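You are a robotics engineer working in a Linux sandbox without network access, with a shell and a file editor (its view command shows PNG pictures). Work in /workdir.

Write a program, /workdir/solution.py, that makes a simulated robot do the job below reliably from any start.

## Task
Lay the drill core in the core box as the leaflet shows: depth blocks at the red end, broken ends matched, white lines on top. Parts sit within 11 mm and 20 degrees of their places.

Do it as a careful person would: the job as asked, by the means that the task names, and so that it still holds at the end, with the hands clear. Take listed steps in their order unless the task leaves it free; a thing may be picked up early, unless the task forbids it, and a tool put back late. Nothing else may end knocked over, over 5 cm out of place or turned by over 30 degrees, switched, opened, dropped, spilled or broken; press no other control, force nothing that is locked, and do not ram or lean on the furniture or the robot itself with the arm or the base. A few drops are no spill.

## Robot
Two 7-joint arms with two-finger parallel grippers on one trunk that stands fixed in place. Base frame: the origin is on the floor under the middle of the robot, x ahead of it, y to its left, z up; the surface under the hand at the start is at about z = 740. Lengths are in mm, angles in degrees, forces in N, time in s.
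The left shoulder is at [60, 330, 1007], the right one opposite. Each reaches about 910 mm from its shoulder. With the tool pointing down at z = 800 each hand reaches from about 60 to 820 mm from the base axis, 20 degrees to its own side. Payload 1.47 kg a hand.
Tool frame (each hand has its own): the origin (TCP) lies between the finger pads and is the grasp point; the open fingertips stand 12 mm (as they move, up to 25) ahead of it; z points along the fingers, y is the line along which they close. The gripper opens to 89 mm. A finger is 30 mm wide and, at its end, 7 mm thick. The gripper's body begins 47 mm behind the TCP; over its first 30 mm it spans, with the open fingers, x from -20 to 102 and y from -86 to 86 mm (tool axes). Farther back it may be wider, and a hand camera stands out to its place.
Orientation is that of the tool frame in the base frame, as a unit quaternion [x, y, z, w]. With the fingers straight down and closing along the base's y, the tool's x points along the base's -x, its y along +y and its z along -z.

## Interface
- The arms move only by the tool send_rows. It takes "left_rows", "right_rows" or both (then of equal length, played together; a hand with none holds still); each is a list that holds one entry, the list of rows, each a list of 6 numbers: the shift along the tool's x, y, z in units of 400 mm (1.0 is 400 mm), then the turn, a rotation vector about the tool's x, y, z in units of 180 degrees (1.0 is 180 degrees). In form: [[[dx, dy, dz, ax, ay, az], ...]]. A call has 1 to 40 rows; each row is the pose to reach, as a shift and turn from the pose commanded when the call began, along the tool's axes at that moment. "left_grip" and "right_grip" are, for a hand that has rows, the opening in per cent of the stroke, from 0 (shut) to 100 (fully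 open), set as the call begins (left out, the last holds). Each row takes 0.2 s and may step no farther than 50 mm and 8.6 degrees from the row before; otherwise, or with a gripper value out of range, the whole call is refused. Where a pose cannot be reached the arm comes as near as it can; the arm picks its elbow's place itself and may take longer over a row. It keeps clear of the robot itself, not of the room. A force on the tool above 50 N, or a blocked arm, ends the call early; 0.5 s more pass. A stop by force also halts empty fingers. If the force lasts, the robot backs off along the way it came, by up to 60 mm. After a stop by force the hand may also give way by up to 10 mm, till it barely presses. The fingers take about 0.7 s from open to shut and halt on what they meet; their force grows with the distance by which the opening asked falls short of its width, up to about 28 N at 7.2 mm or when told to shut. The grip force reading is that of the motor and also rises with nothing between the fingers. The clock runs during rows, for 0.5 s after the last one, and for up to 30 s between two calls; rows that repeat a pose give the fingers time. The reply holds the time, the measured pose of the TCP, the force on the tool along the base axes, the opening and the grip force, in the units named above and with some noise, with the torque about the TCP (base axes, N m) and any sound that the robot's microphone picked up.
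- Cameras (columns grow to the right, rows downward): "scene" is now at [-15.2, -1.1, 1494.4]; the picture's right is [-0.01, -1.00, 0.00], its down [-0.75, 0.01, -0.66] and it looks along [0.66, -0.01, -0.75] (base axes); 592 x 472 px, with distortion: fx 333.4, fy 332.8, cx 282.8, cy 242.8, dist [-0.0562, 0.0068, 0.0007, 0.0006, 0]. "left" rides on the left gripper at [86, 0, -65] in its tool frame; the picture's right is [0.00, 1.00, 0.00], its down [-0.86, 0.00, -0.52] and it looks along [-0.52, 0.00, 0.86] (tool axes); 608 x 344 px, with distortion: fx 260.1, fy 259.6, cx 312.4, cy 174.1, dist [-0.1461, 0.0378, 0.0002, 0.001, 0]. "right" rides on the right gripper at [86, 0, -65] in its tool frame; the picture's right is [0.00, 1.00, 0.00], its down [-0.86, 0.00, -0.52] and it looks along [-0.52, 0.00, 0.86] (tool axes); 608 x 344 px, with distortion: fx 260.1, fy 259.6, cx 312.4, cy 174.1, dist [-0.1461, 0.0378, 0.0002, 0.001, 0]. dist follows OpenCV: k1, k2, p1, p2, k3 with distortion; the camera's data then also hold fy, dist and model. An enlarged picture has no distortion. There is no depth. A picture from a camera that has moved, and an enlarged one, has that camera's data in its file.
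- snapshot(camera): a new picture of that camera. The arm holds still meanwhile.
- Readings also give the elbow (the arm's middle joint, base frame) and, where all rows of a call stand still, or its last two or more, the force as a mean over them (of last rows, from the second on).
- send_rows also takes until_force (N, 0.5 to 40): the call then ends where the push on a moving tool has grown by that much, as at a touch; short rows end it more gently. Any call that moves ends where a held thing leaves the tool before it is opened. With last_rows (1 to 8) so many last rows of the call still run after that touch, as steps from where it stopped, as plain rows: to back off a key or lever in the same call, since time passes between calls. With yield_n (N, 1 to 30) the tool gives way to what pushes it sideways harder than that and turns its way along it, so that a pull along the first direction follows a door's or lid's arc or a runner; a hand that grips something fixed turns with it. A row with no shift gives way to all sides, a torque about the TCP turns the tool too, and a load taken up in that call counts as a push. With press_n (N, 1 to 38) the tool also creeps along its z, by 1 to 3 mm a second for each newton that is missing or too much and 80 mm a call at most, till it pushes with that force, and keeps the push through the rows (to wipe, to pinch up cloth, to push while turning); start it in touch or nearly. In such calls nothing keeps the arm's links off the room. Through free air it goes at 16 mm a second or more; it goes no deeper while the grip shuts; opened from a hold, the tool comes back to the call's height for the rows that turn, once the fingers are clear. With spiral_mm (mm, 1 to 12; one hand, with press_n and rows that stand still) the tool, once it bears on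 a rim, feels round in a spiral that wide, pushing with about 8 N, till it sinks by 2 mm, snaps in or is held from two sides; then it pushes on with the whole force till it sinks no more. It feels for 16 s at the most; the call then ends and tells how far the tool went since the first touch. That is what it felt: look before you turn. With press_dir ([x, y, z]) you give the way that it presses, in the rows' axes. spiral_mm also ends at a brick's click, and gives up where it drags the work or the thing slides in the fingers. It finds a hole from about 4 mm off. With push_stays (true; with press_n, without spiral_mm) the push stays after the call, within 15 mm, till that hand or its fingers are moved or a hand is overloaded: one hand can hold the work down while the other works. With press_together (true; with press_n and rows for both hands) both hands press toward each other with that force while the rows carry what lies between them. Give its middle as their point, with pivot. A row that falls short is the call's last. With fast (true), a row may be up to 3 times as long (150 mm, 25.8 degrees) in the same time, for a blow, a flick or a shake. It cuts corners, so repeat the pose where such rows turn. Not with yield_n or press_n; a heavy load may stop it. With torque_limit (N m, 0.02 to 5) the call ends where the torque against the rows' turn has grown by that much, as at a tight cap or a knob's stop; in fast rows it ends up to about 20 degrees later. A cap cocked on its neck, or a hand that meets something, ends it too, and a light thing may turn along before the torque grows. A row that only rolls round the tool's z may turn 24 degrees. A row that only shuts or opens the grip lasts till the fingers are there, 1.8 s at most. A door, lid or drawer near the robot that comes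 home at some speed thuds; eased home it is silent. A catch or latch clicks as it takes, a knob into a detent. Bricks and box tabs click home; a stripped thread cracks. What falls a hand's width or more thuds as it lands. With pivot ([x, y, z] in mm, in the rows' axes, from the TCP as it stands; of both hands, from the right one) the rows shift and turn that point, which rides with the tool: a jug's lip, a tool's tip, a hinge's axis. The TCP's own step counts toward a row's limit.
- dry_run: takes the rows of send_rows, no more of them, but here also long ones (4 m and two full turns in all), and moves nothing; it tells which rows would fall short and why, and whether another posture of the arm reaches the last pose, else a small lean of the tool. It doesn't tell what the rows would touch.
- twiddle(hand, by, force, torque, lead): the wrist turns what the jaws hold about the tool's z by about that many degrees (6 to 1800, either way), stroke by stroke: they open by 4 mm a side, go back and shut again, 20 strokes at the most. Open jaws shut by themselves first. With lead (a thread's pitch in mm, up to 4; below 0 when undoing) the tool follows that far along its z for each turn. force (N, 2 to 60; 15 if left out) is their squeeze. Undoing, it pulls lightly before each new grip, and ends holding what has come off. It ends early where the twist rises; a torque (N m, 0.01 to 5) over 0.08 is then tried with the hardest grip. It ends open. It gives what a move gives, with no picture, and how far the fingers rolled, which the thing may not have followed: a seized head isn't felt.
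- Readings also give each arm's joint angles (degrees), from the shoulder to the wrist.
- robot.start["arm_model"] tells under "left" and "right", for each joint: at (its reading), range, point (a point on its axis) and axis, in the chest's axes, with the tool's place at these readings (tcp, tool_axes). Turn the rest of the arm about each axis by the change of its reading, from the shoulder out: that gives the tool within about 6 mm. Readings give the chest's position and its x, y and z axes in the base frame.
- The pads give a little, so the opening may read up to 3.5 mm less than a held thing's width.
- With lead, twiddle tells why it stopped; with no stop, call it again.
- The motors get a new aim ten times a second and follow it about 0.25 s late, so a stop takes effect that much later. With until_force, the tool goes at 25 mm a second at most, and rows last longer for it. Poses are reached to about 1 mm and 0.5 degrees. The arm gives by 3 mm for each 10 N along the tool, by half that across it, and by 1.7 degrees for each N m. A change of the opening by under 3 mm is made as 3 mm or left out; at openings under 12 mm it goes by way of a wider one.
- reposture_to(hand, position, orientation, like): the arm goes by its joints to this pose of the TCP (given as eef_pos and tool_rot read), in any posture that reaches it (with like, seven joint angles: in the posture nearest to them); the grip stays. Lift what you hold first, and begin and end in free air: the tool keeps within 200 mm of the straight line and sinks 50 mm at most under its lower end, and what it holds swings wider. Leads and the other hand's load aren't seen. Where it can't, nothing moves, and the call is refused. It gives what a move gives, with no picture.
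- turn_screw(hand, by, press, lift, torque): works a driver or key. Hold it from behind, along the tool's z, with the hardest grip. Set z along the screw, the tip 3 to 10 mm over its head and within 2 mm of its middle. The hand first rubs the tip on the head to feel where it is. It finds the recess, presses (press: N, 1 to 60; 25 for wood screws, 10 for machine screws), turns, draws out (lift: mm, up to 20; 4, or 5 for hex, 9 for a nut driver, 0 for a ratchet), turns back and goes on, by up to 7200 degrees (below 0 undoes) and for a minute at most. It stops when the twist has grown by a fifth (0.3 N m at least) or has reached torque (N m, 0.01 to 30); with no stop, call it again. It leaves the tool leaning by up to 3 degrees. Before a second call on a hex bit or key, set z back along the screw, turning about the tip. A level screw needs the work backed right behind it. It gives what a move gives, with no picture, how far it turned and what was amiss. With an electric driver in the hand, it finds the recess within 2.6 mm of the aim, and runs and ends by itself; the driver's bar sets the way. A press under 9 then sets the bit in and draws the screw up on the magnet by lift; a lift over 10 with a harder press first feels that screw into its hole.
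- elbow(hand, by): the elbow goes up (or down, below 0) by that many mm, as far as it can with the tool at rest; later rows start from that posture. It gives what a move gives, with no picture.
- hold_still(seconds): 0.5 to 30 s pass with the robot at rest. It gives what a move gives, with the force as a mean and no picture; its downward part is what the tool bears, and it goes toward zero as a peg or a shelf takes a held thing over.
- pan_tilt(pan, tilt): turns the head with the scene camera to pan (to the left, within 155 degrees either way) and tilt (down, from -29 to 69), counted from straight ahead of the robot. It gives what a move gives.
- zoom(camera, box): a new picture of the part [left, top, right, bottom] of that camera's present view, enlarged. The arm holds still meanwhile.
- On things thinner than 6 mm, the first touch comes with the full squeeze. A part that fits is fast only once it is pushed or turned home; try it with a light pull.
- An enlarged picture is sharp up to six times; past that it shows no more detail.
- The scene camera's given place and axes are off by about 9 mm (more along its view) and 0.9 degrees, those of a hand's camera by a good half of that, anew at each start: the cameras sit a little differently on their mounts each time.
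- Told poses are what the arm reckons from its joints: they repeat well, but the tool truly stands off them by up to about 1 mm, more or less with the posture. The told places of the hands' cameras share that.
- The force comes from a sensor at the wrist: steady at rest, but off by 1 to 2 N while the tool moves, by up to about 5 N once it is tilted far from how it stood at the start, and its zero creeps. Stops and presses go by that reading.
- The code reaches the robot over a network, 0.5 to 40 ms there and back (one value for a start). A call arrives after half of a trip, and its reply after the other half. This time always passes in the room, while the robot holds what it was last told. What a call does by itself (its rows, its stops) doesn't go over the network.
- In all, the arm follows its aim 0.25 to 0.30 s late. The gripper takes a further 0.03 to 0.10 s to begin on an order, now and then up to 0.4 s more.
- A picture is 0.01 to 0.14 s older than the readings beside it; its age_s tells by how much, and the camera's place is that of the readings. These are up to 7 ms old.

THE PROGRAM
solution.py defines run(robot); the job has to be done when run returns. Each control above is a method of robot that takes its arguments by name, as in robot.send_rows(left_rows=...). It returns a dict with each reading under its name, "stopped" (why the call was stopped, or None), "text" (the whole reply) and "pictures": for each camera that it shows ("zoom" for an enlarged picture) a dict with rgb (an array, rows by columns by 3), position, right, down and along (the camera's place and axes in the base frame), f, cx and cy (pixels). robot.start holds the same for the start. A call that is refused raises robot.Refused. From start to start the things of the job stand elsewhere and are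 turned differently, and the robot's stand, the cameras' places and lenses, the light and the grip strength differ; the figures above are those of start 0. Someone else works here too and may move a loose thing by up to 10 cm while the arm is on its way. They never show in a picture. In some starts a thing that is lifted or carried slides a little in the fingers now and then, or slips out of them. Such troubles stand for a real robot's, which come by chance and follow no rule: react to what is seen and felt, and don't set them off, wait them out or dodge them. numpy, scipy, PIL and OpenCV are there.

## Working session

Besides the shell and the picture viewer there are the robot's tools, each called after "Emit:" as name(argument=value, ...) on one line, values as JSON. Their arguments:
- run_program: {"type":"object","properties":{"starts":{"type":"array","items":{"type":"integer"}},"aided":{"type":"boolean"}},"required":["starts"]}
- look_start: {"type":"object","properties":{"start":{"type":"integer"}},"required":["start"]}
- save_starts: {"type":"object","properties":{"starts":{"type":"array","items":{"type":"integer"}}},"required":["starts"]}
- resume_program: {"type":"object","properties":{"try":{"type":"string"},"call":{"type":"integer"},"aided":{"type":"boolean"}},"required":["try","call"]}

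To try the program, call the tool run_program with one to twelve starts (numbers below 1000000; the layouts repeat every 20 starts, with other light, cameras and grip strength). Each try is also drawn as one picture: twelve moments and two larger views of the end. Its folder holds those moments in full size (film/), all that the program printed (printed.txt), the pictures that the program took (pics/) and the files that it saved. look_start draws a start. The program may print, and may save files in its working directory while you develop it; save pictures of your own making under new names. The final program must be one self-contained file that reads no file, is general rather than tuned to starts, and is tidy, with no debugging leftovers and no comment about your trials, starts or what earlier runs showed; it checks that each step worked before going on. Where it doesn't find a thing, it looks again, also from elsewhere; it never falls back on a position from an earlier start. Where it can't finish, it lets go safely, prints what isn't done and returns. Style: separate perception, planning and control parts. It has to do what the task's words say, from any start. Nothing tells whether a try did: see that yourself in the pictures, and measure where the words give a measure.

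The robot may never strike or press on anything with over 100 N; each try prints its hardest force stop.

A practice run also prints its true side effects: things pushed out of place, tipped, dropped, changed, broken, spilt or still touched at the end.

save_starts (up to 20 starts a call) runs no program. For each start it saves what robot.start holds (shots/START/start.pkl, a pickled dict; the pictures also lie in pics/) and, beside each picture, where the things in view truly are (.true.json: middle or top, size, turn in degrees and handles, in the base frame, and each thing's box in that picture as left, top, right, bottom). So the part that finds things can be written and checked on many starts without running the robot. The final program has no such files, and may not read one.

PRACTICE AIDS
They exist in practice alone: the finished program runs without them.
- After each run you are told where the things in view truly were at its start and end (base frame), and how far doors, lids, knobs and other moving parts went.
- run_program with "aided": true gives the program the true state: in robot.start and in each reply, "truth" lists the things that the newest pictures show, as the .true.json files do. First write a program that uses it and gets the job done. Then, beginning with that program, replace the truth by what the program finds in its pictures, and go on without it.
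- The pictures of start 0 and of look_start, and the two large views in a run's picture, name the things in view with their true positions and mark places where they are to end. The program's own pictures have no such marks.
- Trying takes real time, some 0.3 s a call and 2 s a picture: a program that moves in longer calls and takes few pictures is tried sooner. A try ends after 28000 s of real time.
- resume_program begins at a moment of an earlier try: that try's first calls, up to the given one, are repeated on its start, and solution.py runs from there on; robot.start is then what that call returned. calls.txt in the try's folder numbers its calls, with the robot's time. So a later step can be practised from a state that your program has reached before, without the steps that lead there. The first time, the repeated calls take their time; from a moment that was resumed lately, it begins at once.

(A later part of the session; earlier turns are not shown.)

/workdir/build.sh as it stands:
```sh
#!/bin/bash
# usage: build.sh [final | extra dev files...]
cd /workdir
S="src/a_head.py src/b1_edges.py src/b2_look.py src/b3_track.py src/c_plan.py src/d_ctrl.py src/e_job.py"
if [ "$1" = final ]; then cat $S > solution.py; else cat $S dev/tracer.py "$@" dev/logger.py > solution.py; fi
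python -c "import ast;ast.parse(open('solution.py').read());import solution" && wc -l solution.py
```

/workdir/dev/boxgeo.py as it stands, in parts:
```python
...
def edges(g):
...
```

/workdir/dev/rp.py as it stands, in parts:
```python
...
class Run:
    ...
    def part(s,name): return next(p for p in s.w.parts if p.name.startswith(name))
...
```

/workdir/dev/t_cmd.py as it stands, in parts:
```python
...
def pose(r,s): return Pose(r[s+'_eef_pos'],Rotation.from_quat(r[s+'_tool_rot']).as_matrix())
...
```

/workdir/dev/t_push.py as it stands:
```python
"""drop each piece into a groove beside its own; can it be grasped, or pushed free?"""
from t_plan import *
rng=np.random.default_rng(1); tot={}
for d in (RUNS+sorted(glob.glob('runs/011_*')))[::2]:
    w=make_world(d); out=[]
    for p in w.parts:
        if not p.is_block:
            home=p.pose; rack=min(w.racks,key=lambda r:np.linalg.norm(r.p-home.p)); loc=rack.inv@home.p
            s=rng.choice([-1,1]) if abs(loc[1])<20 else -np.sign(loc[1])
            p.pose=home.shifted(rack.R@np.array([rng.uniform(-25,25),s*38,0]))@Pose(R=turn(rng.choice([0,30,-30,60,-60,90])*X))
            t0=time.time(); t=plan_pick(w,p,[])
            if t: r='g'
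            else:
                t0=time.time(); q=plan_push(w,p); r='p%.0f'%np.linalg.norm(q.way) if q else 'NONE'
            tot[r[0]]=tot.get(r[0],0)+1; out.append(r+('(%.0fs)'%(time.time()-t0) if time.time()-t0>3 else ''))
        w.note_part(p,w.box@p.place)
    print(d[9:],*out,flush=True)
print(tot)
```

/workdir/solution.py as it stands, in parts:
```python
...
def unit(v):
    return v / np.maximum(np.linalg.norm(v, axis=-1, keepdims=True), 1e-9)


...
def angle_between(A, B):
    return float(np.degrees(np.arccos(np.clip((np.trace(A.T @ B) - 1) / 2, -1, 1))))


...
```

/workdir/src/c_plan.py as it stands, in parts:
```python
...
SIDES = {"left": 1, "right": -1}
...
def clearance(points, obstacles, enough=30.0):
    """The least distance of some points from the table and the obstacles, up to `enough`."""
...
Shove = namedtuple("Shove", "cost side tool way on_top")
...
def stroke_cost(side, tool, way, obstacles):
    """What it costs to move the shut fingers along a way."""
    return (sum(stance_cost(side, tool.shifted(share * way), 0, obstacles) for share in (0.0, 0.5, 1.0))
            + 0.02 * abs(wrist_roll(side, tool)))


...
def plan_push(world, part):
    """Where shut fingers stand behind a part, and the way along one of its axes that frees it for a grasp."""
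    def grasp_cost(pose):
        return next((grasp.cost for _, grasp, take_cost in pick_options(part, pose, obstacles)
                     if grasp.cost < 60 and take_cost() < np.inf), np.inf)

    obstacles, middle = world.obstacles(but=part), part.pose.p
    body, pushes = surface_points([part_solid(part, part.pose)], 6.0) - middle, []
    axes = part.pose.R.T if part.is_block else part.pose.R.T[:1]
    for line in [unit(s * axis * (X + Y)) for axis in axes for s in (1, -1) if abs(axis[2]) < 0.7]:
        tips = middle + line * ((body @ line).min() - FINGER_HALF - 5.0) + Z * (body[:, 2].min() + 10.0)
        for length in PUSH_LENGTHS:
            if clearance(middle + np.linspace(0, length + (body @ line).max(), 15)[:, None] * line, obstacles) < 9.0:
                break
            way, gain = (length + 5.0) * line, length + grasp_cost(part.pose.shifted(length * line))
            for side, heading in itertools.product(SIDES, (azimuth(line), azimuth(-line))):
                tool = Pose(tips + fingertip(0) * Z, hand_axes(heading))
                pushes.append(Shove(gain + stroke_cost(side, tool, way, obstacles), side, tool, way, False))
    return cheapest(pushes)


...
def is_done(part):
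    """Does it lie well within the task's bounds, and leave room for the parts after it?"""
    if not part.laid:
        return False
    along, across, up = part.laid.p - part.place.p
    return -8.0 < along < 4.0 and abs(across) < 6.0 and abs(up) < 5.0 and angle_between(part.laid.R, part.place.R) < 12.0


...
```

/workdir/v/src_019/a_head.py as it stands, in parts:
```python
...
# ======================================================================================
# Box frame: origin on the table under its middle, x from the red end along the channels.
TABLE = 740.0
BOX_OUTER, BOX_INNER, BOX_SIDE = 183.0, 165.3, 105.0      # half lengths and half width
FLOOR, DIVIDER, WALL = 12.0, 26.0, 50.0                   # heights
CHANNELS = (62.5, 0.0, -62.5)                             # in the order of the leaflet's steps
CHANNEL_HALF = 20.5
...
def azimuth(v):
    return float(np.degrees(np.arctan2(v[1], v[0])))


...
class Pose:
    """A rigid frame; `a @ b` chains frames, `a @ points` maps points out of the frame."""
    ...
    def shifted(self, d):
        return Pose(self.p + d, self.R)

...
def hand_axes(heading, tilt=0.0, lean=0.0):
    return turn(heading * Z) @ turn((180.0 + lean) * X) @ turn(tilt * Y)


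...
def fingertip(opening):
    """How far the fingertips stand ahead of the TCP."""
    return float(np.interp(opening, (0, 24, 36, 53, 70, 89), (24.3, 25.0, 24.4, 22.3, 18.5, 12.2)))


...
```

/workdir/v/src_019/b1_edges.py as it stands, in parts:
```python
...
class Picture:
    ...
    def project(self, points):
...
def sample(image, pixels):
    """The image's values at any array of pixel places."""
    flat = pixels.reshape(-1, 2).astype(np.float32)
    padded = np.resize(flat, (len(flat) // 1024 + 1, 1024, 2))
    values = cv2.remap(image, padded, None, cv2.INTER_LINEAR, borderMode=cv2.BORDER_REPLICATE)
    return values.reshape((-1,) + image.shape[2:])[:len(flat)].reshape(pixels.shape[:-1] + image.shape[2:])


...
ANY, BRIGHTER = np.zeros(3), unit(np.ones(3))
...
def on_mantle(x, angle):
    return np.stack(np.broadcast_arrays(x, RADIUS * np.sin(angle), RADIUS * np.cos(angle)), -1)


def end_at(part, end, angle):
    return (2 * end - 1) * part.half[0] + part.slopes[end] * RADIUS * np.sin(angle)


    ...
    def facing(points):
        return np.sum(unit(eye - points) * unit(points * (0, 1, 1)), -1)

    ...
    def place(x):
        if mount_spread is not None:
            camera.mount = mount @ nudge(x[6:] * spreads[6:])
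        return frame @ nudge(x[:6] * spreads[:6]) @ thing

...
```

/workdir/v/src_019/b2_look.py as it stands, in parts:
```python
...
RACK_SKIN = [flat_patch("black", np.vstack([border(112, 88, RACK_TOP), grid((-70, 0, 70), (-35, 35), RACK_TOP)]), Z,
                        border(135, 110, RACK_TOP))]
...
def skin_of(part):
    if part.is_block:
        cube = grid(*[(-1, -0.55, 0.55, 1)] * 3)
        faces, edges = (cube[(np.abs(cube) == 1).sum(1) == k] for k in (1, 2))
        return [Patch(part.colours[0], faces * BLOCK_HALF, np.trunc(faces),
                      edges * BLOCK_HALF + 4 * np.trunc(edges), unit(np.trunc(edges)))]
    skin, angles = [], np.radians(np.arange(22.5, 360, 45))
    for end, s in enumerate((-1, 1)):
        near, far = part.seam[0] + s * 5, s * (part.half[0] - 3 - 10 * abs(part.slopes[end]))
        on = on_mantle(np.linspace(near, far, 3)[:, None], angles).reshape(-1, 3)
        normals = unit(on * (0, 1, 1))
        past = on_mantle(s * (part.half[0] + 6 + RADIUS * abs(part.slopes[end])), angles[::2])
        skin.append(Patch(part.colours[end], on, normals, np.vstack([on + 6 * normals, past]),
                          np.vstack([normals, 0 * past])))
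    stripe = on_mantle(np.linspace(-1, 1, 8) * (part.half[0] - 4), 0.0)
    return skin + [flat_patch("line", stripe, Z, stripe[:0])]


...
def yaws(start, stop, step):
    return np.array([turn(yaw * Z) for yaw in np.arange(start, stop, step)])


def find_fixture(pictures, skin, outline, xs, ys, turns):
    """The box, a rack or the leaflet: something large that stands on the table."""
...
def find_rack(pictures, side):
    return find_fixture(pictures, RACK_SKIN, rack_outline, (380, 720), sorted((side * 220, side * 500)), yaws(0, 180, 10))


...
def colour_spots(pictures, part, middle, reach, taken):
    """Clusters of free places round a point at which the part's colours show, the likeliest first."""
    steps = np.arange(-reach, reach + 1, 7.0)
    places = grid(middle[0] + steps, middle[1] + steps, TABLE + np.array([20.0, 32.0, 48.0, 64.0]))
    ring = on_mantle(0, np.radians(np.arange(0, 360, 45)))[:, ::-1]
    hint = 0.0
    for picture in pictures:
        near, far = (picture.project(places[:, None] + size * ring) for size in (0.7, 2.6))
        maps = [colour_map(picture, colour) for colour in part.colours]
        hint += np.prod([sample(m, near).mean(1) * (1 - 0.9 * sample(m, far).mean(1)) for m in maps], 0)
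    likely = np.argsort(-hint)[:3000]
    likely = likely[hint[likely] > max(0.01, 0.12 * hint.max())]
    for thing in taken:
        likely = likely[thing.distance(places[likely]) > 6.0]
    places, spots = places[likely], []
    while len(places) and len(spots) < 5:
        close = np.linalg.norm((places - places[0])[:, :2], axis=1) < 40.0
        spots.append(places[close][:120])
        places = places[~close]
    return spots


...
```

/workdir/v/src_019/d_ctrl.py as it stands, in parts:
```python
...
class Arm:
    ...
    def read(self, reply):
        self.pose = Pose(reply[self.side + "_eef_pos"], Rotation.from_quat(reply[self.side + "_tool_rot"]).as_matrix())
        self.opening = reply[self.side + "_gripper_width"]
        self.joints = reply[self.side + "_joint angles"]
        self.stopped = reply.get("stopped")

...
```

View /workdir/v/a.png

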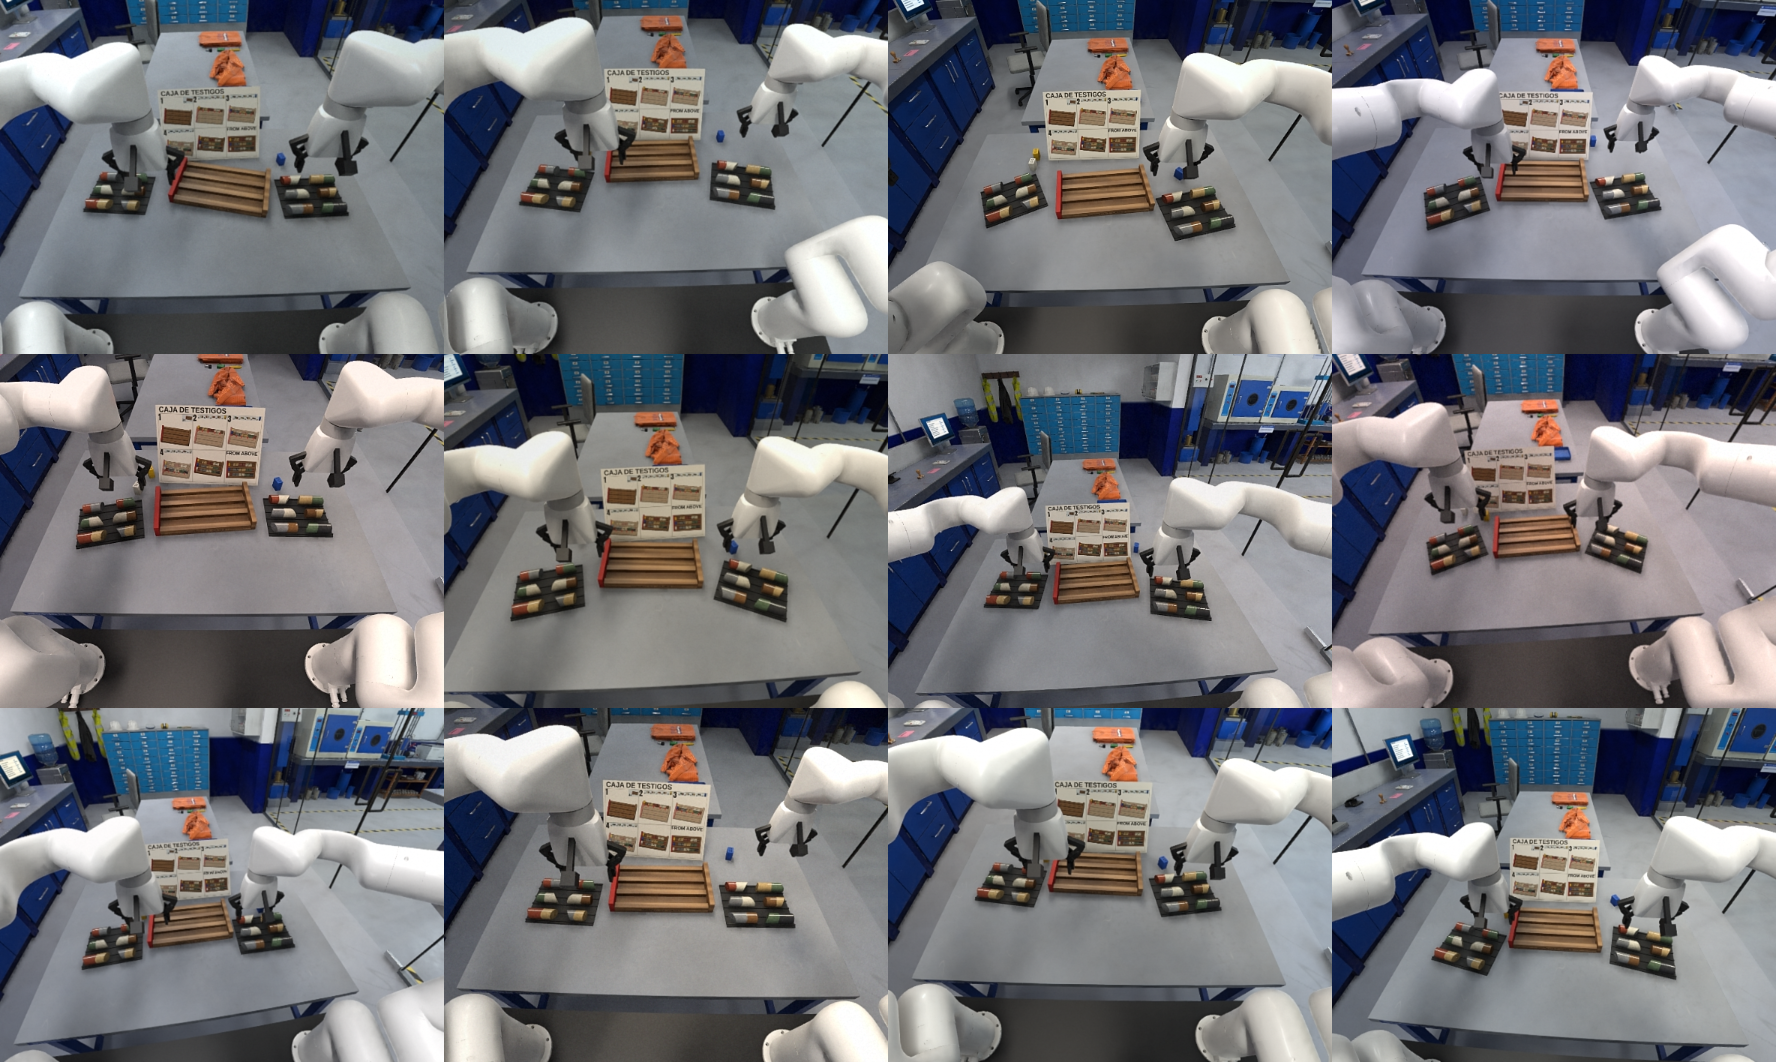

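```bash
cd /workdir && python - <<'EOF'
p='src/a_head.py'; s=open(p).read()
s=s.replace('''TABLE = 740.0
''','''TABLE = 740.0
WORK_MIDDLE, WORK_HALF = (600.0, 0.0), (320.0, 540.0)     # well within the table's edges
''')
s=s.replace('''# Box frame: origin on the table under its middle, x from the red end along the channels.
TABLE = 740.0
WORK_MIDDLE, WORK_HALF = (600.0, 0.0), (320.0, 540.0)     # well within the table's edges
''','''TABLE = 740.0
WORK_MIDDLE, WORK_HALF = (600.0, 0.0), (320.0, 540.0)     # an area well within the table's edges
# Box frame: origin on the table under its middle, x from the red end along the channels.
''')
open(p,'w').write(s)
p='src/c_plan.py'; s=open(p).read()
old='''            if clearance(middle + np.linspace(0, length + (body @ line).max(), 15)[:, None] * line, obstacles) < 9.0:
                break
            way, gain = (length + 5.0) * line, length + grasp_cost(part.pose.shifted(length * line))
            for side, heading in itertools.product(SIDES, (azimuth(line), azimuth(-line))):
                tool = Pose(tips + fingertip(0) * Z, hand_axes(heading))
                pushes.append(Shove(gain + stroke_cost(side, tool, way, obstacles), side, tool, way, False))
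'''
new='''            end, track = part.pose.shifted(length * line), np.linspace(0, length + (body @ line).max(), 25)
            if clearance(middle + np.outer(track, line), obstacles) < 9.0 or (abs(end.p[:2] - WORK_MIDDLE) > WORK_HALF).any():
                break
            way, cost = (length + 5.0) * line, length + grasp_cost(end)
            for side, heading in itertools.product(SIDES, (azimuth(line), azimuth(-line))):
                tool = Pose(tips + fingertip(0) * Z, hand_axes(heading))
                pushes.append(Shove(cost + stroke_cost(side, tool, way, obstacles), side, tool, way, False))
'''
assert old in s
s=s.replace(old,new.replace("end, track =","end, ahead =").replace("np.outer(track,","np.outer(ahead,"))
open(p,'w').write(s)
EOF
python dev/show.py runs/019_start23 58-68; sed -n '/\[5[0-9] t.*pick/,/\[7[0-9]\]/p' runs/019_start23/out.txt | head -30; cat dev/show.py
```

```text
58 send_rows right 6 {} t133.3 [503.4, -406.1, 856.5] w 35.2 F [0.1, 0.0, -1.5] q [-62, 13, 42, 127, 24, 52, -118]  | right joints allow a turn about the tool's z of: [300.0, -110.0]
59 send_rows right 18 {} t137.5 [678.4, 88.4, 860.9] w 35.2 F [0.2, -0.1, -1.3] q [11, 59, 32, 59, -2, 53, -63]  | right joints allow a turn about the tool's z of: [260.0, -120.0]
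60 snapshot right  {'camera': 'right'}  | 
61 send_rows right 3 {} t138.8 [678.6, 90.0, 839.3] w 35.2 F [0.0, 0.0, -1.3] q [11, 60, 32, 60, -2, 51, -64]  | right joints allow a turn about the tool's z of: [260.0, -120.0]
62 send_rows right 21 {'until_force': 3.0} t143.0 [678.0, 93.6, 795.6] w 35.2 F [0.3, 0.3, 0.7] q [12, 64, 31, 60, -3, 47, -66] stopped in row 19 (right hand): the force on the tool change | right joints allow a turn about the tool's z of: [260.0, -120.0]
63 send_rows right 1 {'right_grip': 41.6} t143.8 [677.6, 93.4, 795.5] w 44.8 F [0.2, 0.0, 0.3] q [12, 64, 31, 60, -3, 47, -66] stopped in row 1 (right hand): the force on the tool passed  | right joints allow a turn about the tool's z of: [260.0, -120.0] stops so far: 1, the hardest at 50 N
64 send_rows right 1 {'right_grip': 48.6} t144.7 [678.8, 93.0, 795.6] w 43.6 F [0.2, 0.0, 0.3] q [12, 64, 31, 60, -3, 47, -66]  | right joints allow a turn about the tool's z of: [260.0, -120.0] stops so far: 1, the hardest at 50 N
65 send_rows right 6 {} t146.5 [678.1, 93.1, 864.3] w 43.6 F [0.2, 0.0, 0.2] q [11, 59, 32, 58, -2, 54, -64]  | right joints allow a turn about the tool's z of: [260.0, -120.0] stops so far: 1, the hardest at 50 N
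66 snapshot right  {'camera': 'right'}  | 
67 send_rows right 24 {} t151.9 [439.1, -610.1, 898.1] w 43.6 F [0.2, 0.1, 0.1] q [-37, 5, 0, 123, 0, 52, -37]  | right joints allow a turn about the tool's z of: [210.0, -140.0] stops so far: 1, the hardest at 50 N
68 send_rows left 16 {'left_grip': 64.0} t155.7 [406.5, 388.6, 852.0] w 56.8 F [-0.2, -0.2, -0.3] q [-39, -14, 30, 151, 11, 42, 85]  | left joints allow a turn about the tool's z of: [270.0, -130.0] stops so far: 1, the hardest at 50 N
[54 t126] pick right brown-tan piece
  -> True
[60] track_held [0.4 0.2 1.3] [ 0. -0. -0.]
[60] track_box  -> <[616.6 -12.  740.4] y-89 t0> (0.0s)
[60 t138] lower_into_box 
  [60] track_lying yellow block -> <[678.3 140.5 775.2] y-90 t0> (0.1s)
  [62] follow right short by [-0.1  0.5 -6.9] 0.3deg: stopped in row 19 (right hand): the force on the tool changed by as mu
  -> True
[62 t143] let_go 
  [63] follow right short by [0.4 0.2 0.1] 0.1deg: stopped in row 1 (right hand): the force on the tool passed its limit 
  [66] track_lying brown-tan piece -> <[678.6  94.4 769.6] y-89 t0> (0.0s)
[66] plan_pick tan-red piece -> T(6 left [-89.5   0.   -0. ] w35/57 a0 final) (0.0s)
[69] track_lying tan-red piece -> <[407.5 390.  763.5] y103 t0> (0.0s)
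[69 t156] pick left tan-red piece
  -> True
[76] track_held [3.6 0.3 0.8] [-0. -0.  0.]
from data import *
d=sys.argv[1]; L=log(d)
for rng in sys.argv[2:]:
    a,b=(rng.split('-')*2)[:2] if '-' not in rng else rng.split('-')
    for n in range(int(a),int(b)+1):
        name,kw,r=L[n]
        side='left' if 'left_rows' in kw or kw.get('hand')=='left' or kw.get('camera')=='left' else 'right'
        rows=kw.get(side+'_rows')
        print(n,name,side,len(rows[0]) if rows else '',{k:(round(v,1) if isinstance(v,float) else v) for k,v in kw.items() if 'rows' not in k and k not in('position','orientation','like')},end=' ')
        if side+'_eef_pos' in r: print('t%.1f'%r['time_s'],r[side+'_eef_pos'],'w',r[side+'_gripper_width'],'F',r[side+'_wrist_force'],'q',np.round(r[side+'_joint angles']).astype(int).tolist(),str(r['stopped'] or '')[:60],end='')
        extra=[l for l in r.get('text','').split('\n') if not l.startswith(('left_','right_','time_s','chest','head')) and 'stopped' not in l and name!='snapshot']
        print(' |',' '.join(extra)[:200])
```

```bash
cd /workdir && cat src/b1_edges.py; ./build.sh final; python - <<'EOF'
import ast,re,collections
src=open('/workdir/solution.py').read(); t=ast.parse(src)
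defs=set()
for n in ast.walk(t):
    if isinstance(n,(ast.FunctionDef,ast.ClassDef)): defs.add(n.name)
    if isinstance(n,ast.Name) and isinstance(n.ctx,ast.Store): defs.add(n.id)
    if isinstance(n,ast.Attribute) and isinstance(n.ctx,ast.Store): defs.add(n.attr)
    if isinstance(n,ast.alias): defs.add(n.asname or n.name)
loads=collections.Counter([n.id for n in ast.walk(t) if isinstance(n,ast.Name) and isinstance(n.ctx,ast.Load)]+[n.attr for n in ast.walk(t) if isinstance(n,ast.Attribute) and isinstance(n.ctx,ast.Load)])
print('unused',[d for d in defs if not loads[d]])
for f in ast.walk(t):
    if isinstance(f,ast.FunctionDef):
        ld={n.id for n in ast.walk(f) if isinstance(n,ast.Name) and isinstance(n.ctx,ast.Load)}
        st={n.id for n in ast.walk(f) if isinstance(n,ast.Name) and isinstance(n.ctx,ast.Store)}|{a.arg for a in f.args.args}
        u=st-ld-{'_','self'}
        if u: print(f.name,'unused locals',u)
        top={n.name for n in t.body if isinstance(n,(ast.FunctionDef,ast.ClassDef))}
        if st&top: print(f.name,'shadows',st&top)
for i,l in enumerate(src.split('\n'),1):
    if len(l)>120: print(i,len(l),l.strip()[:60])
print([m.start() for m in re.finditer(r'\n\n\n\n',src)], [src[m.start()-40:m.end()+10] for m in re.finditer(r'[^\n]\n\n?# =====+\n# ',src)])
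EOF
```

```text
# ======================================================================================
# Perception: pictures, and the fit of a thing's outline to their edges
# ======================================================================================
class Camera:
    """What is learnt about a camera: its error on the mount and its colour cast."""

    def __init__(self):
        self.mount, self.cast = Pose(), np.zeros(3, np.float32)


class Picture:
    """A picture with its camera's place, and the solids that are known to block its view."""

    def __init__(self, data, camera, blinds=()):
        self.rgb, self.camera, self.blinds = np.array(data["rgb"], np.float32), camera, list(blinds)
        axes = np.array([data["right"], data["down"], data["along"]], float).T
        self.told = Pose(data["position"], Rotation.from_matrix(axes).as_matrix())
        self.focal = np.array([data["f"], data.get("fy", data["f"])], float)
        self.centre = np.array([data["cx"], data["cy"]], float) - 0.5
        self.lens = np.array(data.get("dist", np.zeros(5)), float)
        self.size = np.array(self.rgb.shape[1::-1])
        self.maps = {}

    @property
    def eye(self):
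        return self.told @ self.camera.mount.p

    def project(self, points):
        q = (self.told @ self.camera.mount).inv @ points
        depth = np.maximum(q[..., 2], 1.0)
        x, y = q[..., 0] / depth, q[..., 1] / depth
        k1, k2, p1, p2, k3 = self.lens
        r2 = np.minimum(x * x + y * y, 9.0)
        k = 1 + r2 * (k1 + r2 * (k2 + r2 * k3))
        return np.stack([x * k + 2 * p1 * x * y + p2 * (r2 + 2 * x * x),
                         y * k + 2 * p2 * x * y + p1 * (r2 + 2 * y * y)], -1) * self.focal + self.centre

    def frames(self, pixels, margin=0.0):
        return ((pixels > margin) & (pixels < self.size - 1 - margin)).all(-1)

    def shows(self, points, blinds=(), margin=3.0):
        seen = self.frames(self.project(points), margin)
        for blind in self.blinds + list(blinds):
            seen &= ~blind.hides(self.eye, points)
        return seen


def sample(image, pixels):
    """The image's values at any array of pixel places."""
    flat = pixels.reshape(-1, 2).astype(np.float32)
    padded = np.resize(flat, (len(flat) // 1024 + 1, 1024, 2))
    values = cv2.remap(image, padded, None, cv2.INTER_LINEAR, borderMode=cv2.BORDER_REPLICATE)
    return values.reshape((-1,) + image.shape[2:])[:len(flat)].reshape(pixels.shape[:-1] + image.shape[2:])


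# Points on a thing's edges, in its frame.  Going `inward` over the edge the picture's colour
# changes along `contrast`; where that is zero, any change will do.
Outline = namedtuple("Outline", "points tangents inward contrast")
EDGE_NOISE = 2.0        # pixels
ANY, BRIGHTER = np.zeros(3), unit(np.ones(3))
WOODY, REDDER = unit(np.array([1.0, 0.3, -0.9])), unit(np.array([1.0, -1.0, 0.0]))


def shade(colour):
    red_green, green_blue, brightness = COLOURS[colour][0]
    logs = np.array([red_green, 0.0, -green_blue])
    return np.exp(logs - logs.mean() + brightness)


def line(start, end, count, inward, contrast=ANY):
    points = np.linspace(start, end, count)
    return Outline(points, *(np.broadcast_to(v, points.shape)
                             for v in (unit(points[-1] - points[0]), inward, contrast)))


def joined(outlines):
    return Outline(*map(np.concatenate, zip(*outlines)))


def box_outline(eye):
    edges = []
    for s in (-1, 1):
        for y, inward in ((CHANNEL_HALF, 1), (CHANNELS[0] - CHANNEL_HALF, -1),
                          (CHANNELS[0] + CHANNEL_HALF, 1), (BOX_SIDE, -1)):
            edges.append(line((-155, s * y, DIVIDER), (155, s * y, DIVIDER), 22, s * inward * Y, WOODY))
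        paint = REDDER if s < 0 else WOODY
        for x, inward in ((BOX_OUTER, -1), (BOX_INNER, 1)):
            edges.append(line((s * x, -98, WALL), (s * x, 98, WALL), 25, s * inward * X, paint))
        for t in (-1, 1):
            edges.append(line((s * 170, t * BOX_SIDE, WALL), (s * 178, t * BOX_SIDE, WALL), 3, -t * Y, paint))
    return joined(edges)


def rack_outline(eye):
    (a, b), z = RACK_HALF, RACK_TOP
    return joined([line((-a + 5, s * b, z), (a - 5, s * b, z), 25, -s * Y, -BRIGHTER) for s in (-1, 1)]
                  + [line((s * a, -b + 5, z), (s * a, b - 5, z), 20, -s * X, -BRIGHTER) for s in (-1, 1)])


def leaflet_outline(eye):
    side, top = LEAFLET_HALF * Y, LEAFLET_HEIGHT * LEAFLET_UP
    face = joined([line(s * side + 0.04 * top, s * side + 0.96 * top, 40, -s * Y) for s in (-1, 1)]
                  + [line(k * top - 0.97 * side, k * top + 0.97 * side, 40, (1 - 2 * k) * top) for k in (0, 1)])
    return face._replace(points=face.points + LEAFLET_FOOT[1] * Z)


def block_outline(eye):
    edges, facing = [], np.sign(eye) * (np.abs(eye) > BLOCK_HALF + 0.05 * np.linalg.norm(eye))
    for along, a, b in ((0, 1, 2), (1, 2, 0), (2, 0, 1)):
        for sa, sb in itertools.product((-1, 1), (-1, 1)):
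            if facing[a] == sa or facing[b] == sb:
                corner = (sa * np.eye(3)[a] + sb * np.eye(3)[b]) * (BLOCK_HALF - BLOCK_BEVEL)
                way = np.eye(3)[along] * (BLOCK_HALF[along] - 2.5)
                edges.append(line(corner - way, corner + way, int(BLOCK_HALF[along] / 2), -unit(corner)))
    return joined(edges)


def on_mantle(x, angle):
    return np.stack(np.broadcast_arrays(x, RADIUS * np.sin(angle), RADIUS * np.cos(angle)), -1)


def end_at(part, end, angle):
    return (2 * end - 1) * part.half[0] + part.slopes[end] * RADIUS * np.sin(angle)


def seam_at(part, angle):
    middle, a, b = part.seam
    return middle + SEAM_SLANT * np.sin(angle) + a * np.sin(3 * angle) + b * np.cos(3 * angle)


def piece_outline(part, eye):
    """The rims, the colour change, the two flanks and the white line, as far as they face the eye."""
    def facing(points):
        return np.sum(unit(eye - points) * unit(points * (0, 1, 1)), -1)

    def ring(x_at, contrast, keep):
        points = on_mantle(x_at(angles), angles)
        tangents = unit(on_mantle(x_at(angles + 0.01), angles + 0.01) - points)
        keep = keep | (facing(points) > 0.25)
        return Outline(points[keep], tangents[keep], *(np.tile(v, (keep.sum(), 1)) for v in (X, contrast)))

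    angles = np.radians(np.arange(12.0, 350.0, 8.0))
    edges = [ring(lambda a: seam_at(part, a), unit(shade(part.colours[1]) - shade(part.colours[0])), False)]
    for end, s in enumerate((-1, 1)):
        normal = s * unit(np.array([1.0, -part.slopes[end], 0.0]))
        edges.append(ring(lambda a: end_at(part, end, a), ANY, unit(eye - s * part.half[0] * X) @ normal > 0.2))
    toward = np.arctan2(eye[1], eye[2])
    spread = np.arccos(RADIUS / max(np.hypot(eye[1], eye[2]), RADIUS + 1))
    for s in (-1, 1):
        flank, stripe = toward + s * spread, s * LINE_HALF / RADIUS
        for angle, inward, contrast in ((flank, -on_mantle(0, flank), ANY), (stripe, -s * Y, BRIGHTER)):
            edge = line(on_mantle(end_at(part, 0, angle) + 4, angle), on_mantle(end_at(part, 1, angle) - 4, angle),
                        16, unit(inward), contrast)
            if contrast is ANY or facing(edge.points).mean() > 0.3:
                edges.append(edge)
    return joined(edges)


def outline_of(part):
    return block_outline if part.is_block else lambda eye: piece_outline(part, eye)


Edges = namedtuple("Edges", "points pixels normals weights")


def find_edges(picture, outline, pose, reach, blinds):
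    """Search across each visible point of an outline for the picture's edge."""
    shape = outline(pose.inv @ picture.eye)
    seen = picture.shows(pose @ shape.points, blinds)
    points, tangents, inward, contrast = (a[seen] for a in shape)
    pixels, ahead, inside = picture.project(pose @ np.array([points, points + tangents, points + inward]))
    along = unit(ahead - pixels)
    normals = along[:, ::-1] * (-1, 1)
    normals *= np.where(np.sum((inside - pixels) * normals, -1) < 0, -1, 1)[:, None]
    steps = np.arange(-reach - 2, reach + 2.1, 0.5)
    across = pixels[:, None] + steps[:, None] * normals[:, None]
    profiles = sum(sample(picture.rgb, across + k * along[:, None]) for k in (-1.5, 0, 1.5)) / 3
    change = gaussian_filter1d(profiles, 1.6, axis=1, order=1, mode="nearest")
    change /= np.sqrt(profiles.mean((1, 2)) + 20.0)[:, None, None]
    strength = np.where(contrast.any(1)[:, None], np.einsum("nsc,nc->ns", change, contrast),
                        np.linalg.norm(change, axis=2))
    before, here, after = strength[:, 2:-4], strength[:, 3:-3], strength[:, 4:-2]
    peaks = np.where((here >= before) & (here > after), here, 0.0)
    best = np.arange(len(points)), (peaks * np.exp(-0.5 * (steps[3:-3] / reach) ** 2)).argmax(1)
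    bend = np.minimum(before[best] - 2 * here[best] + after[best], -1e-6)
    shift = steps[3:-3][best[1]] + np.clip(0.25 * (before[best] - after[best]) / bend, -0.5, 0.5)
    return Edges(points, pixels + shift[:, None] * normals, normals, np.clip(peaks[best] / 0.35 - 0.25, 0, 1))


def nudge(step):
    return Pose(step[:3], turn(step[3:]))


Fit = namedtuple("Fit", "pose support count")


def fit(pictures, outline, pose, spread, reaches, blinds=(), mount_spread=None, axes=None):
    """Move a thing until its outline lies on the pictures' edges.

    `spread` tells how far it may be off, as shifts and turns along `axes` (else its own).  With
    `mount_spread`, the mount of the pictures' camera is corrected as well.  The support of the
    fit is the share of the visible outline that has an edge under it.
    """
    camera, mount = pictures[0].camera, pictures[0].camera.mount
    spreads = np.array(spread if mount_spread is None else [*spread, *mount_spread], float)
    frame = pose if axes is None else Pose(pose.p, axes)
    thing = frame.inv @ pose

    def place(x):
        if mount_spread is not None:
            camera.mount = mount @ nudge(x[6:] * spreads[6:])
        return frame @ nudge(x[:6] * spreads[:6]) @ thing

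    def errors(x):
        now = place(x)
        return np.concatenate([np.sum((picture.project(now @ e.points) - e.pixels) * e.normals, -1)
                               for picture, e in zip(pictures, edges)])

    x = np.zeros(len(spreads))
    for reach in reaches:
        edges = [find_edges(picture, outline, place(x), reach, blinds) for picture in pictures]
        weights = np.concatenate([e.weights for e in edges])
        error = errors(x)
        slopes = np.stack([(errors(x + d) - error) / 1e-3 for d in 1e-3 * np.eye(len(x))], 1)
        start = x
        for softness in np.geomspace(reach / 2, reach / 4, 6):
            left = error + slopes @ (x - start)
            weighted = slopes.T * (weights / (1 + (left / softness) ** 2) / EDGE_NOISE ** 2)
            x = x - np.linalg.solve(weighted @ slopes + np.eye(len(x)), weighted @ left + x)
    support = weights * np.exp(-0.5 * (errors(x) / 0.8) ** 2)
    return Fit(place(x), support.sum() / max(len(support), 1), len(support))


def merit(result):
    return result.count * (result.support - 0.4)


1777 solution.py
unused ['run', '__init__', '_', '__matmul__']
box_outline unused locals {'eye'}
rack_outline unused locals {'eye'}
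leaflet_outline unused locals {'eye'}
skin_of shadows {'near'}
colour_spots shadows {'near'}
track_held shadows {'line'}
above shadows {'line'}
closing_lines shadows {'line'}
grasps shadows {'line'}
plan_push shadows {'line'}
694 122 return find_fixture(pictures, RACK_SKIN, rack_outline, (380,
1239 126 if clearance(middle + np.outer(ahead, line), obstacles) < 9.
1298 121 return -8.0 < along < 4.0 and abs(across) < 6.0 and abs(up) 
[] ['m scipy.spatial.transform import Rotation\n\n# ======================================================================================\n# The things', 'Planning: grasps and where to take a part\n# ======================================================================================\n# A grasp is']
```

```bash
cd /workdir && python - <<'EOF'
import re
p='src/b1_edges.py'; s=open(p).read()
s=re.sub(r'(?<![\w.])line\(', 'edge(', s)
s=s.replace('''            edge = edge(on_mantle(end_at(part, 0, angle) + 4, angle), on_mantle(end_at(part, 1, angle) - 4, angle),
                        16, unit(inward), contrast)
            if contrast is ANY or facing(edge.points).mean() > 0.3:
                edges.append(edge)''','''            side = edge(on_mantle(end_at(part, 0, angle) + 4, angle), on_mantle(end_at(part, 1, angle) - 4, angle),
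                        16, unit(inward), contrast)
            if contrast is ANY or facing(side.points).mean() > 0.3:
                edges.append(side)''')
s=s.replace('''# Points on a thing's edges, in its frame.  Going `inward` over the edge the picture's colour
# changes along `contrast`; where that is zero, any change will do.''','''# Points on a thing's edges, in its frame.  Going `inward` over the edge the picture's colour
# changes along `contrast`; where that is zero, any change will do.  Each kind of thing has a
# function that gives its outline for an eye at some place in that frame.''')
open(p,'w').write(s)
p='src/b2_look.py'; s=open(p).read()
s=s.replace('''        near, far = part.seam[0] + s * 5, s * (part.half[0] - 3 - 10 * abs(part.slopes[end]))
        on = on_mantle(np.linspace(near, far, 3)''','''        inner, outer = part.seam[0] + s * 5, s * (part.half[0] - 3 - 10 * abs(part.slopes[end]))
        on = on_mantle(np.linspace(inner, outer, 3)''')
s=s.replace('''        near, far = (picture.project(places[:, None] + size * ring) for size in (0.7, 2.6))''','''        inner, outer = (picture.project(places[:, None] + size * ring) for size in (0.7, 2.6))''')
s=s.replace('''sample(m, near).mean(1) * (1 - 0.9 * sample(m, far).mean(1))''','''sample(m, inner).mean(1) * (1 - 0.9 * sample(m, outer).mean(1))''')
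s=s.replace('''    return find_fixture(pictures, RACK_SKIN, rack_outline, (380, 720), sorted((side * 220, side * 500)), yaws(0, 180, 10))''','''    ys = sorted((side * 220, side * 500))
    return find_fixture(pictures, RACK_SKIN, rack_outline, (380, 720), ys, yaws(0, 180, 10))''')
open(p,'w').write(s)
p='src/c_plan.py'; s=open(p).read()
s=s.replace('''            end, ahead = part.pose.shifted(length * line), np.linspace(0, length + (body @ line).max(), 25)
            if clearance(middle + np.outer(ahead, line), obstacles) < 9.0 or (abs(end.p[:2] - WORK_MIDDLE) > WORK_HALF).any():
''','''            end = part.pose.shifted(length * line)
            ahead = np.linspace(middle, end.p + (body @ line).max() * line, 25)
            if clearance(ahead, obstacles) < 9.0 or (np.abs(end.p[:2] - WORK_MIDDLE) > WORK_HALF).any():
''')
s=s.replace('''    return -8.0 < along < 4.0 and abs(across) < 6.0 and abs(up) < 5.0 and angle_between(part.laid.R, part.place.R) < 12.0''','''    turned = angle_between(part.laid.R, part.place.R)
    return -8.0 < along < 4.0 and abs(across) < 6.0 and abs(up) < 5.0 and turned < 12.0''')
open(p,'w').write(s)
EOF
grep -n "\bline(" src/*.py dev/*.py | head; grep -n "edge(" src/*.py | head -20; ./build.sh final && awk 'length>120' solution.py; ./build.sh; timeout 200 python dev/t_push.py | head -2
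```

```text
dev/leaf.py:26:    for y in (62.5+21,21,-62.5+21): cv2.line(w,((x+190)*S,int((110-y)*S)-(20 if x%50==0 else 8)),((x+190)*S,int((110-y)*S)),(255,255,0),1)
dev/leafgeo.py:25:    for z in range(0,51,2): cv2.line(im,(430,int((55-z)*4)),(440+(10 if z%10==0 else 0),int((55-z)*4)),(0,255,255),1)
dev/leafgeo.py:32:    for y in range(-100,101,10): cv2.line(im,(436,int((110-y)*3)),(446,int((110-y)*3)),(0,255,255),1)
dev/leafgeo.py:33:    for xx in range(-140,141,10): cv2.line(im,(int((147+xx)*3),225),(int((147+xx)*3),230+(10 if xx%50==0 else 0)),(0,255,255),1)
dev/piecegeo.py:19:        for x in range(-50,51,10): cv2.line(im,(int((x+60)*4),0),(int((x+60)*4),8 if x else 16),(0,255,255),1)
src/b1_edges.py:71:def edge(start, end, count, inward, contrast=ANY):
src/b1_edges.py:86:            edges.append(edge((-155, s * y, DIVIDER), (155, s * y, DIVIDER), 22, s * inward * Y, WOODY))
src/b1_edges.py:89:            edges.append(edge((s * x, -98, WALL), (s * x, 98, WALL), 25, s * inward * X, paint))
src/b1_edges.py:91:            edges.append(edge((s * 170, t * BOX_SIDE, WALL), (s * 178, t * BOX_SIDE, WALL), 3, -t * Y, paint))
src/b1_edges.py:97:    return joined([edge((-a + 5, s * b, z), (a - 5, s * b, z), 25, -s * Y, -BRIGHTER) for s in (-1, 1)]
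src/b1_edges.py:98:                  + [edge((s * a, -b + 5, z), (s * a, b - 5, z), 20, -s * X, -BRIGHTER) for s in (-1, 1)])
src/b1_edges.py:103:    face = joined([edge(s * side + 0.04 * top, s * side + 0.96 * top, 40, -s * Y) for s in (-1, 1)]
src/b1_edges.py:104:                  + [edge(k * top - 0.97 * side, k * top + 0.97 * side, 40, (1 - 2 * k) * top) for k in (0, 1)])
src/b1_edges.py:115:                edges.append(edge(corner - way, corner + way, int(BLOCK_HALF[along] / 2), -unit(corner)))
src/b1_edges.py:153:            side = edge(on_mantle(end_at(part, 0, angle) + 4, angle), on_mantle(end_at(part, 1, angle) - 4, angle),
1781 solution.py
1885 solution.py
start0 p105 p80 p195 p45 p55 g g g p55 g g g
start3 p65 p65 NONE p55 p165 g g g p55 g g gTraceback (most recent call last):
  File "/workdir/dev/t_push.py", line 17, in <module>
    print(d[9:],*out,flush=True)
    ~~~~~^^^^^^^^^^^^^^^^^^^^^^^
BrokenPipeError: [Errno 32] Broken pipe
Exception ignored on flushing sys.stdout:
BrokenPipeError: [Errno 32] Broken pipe
```

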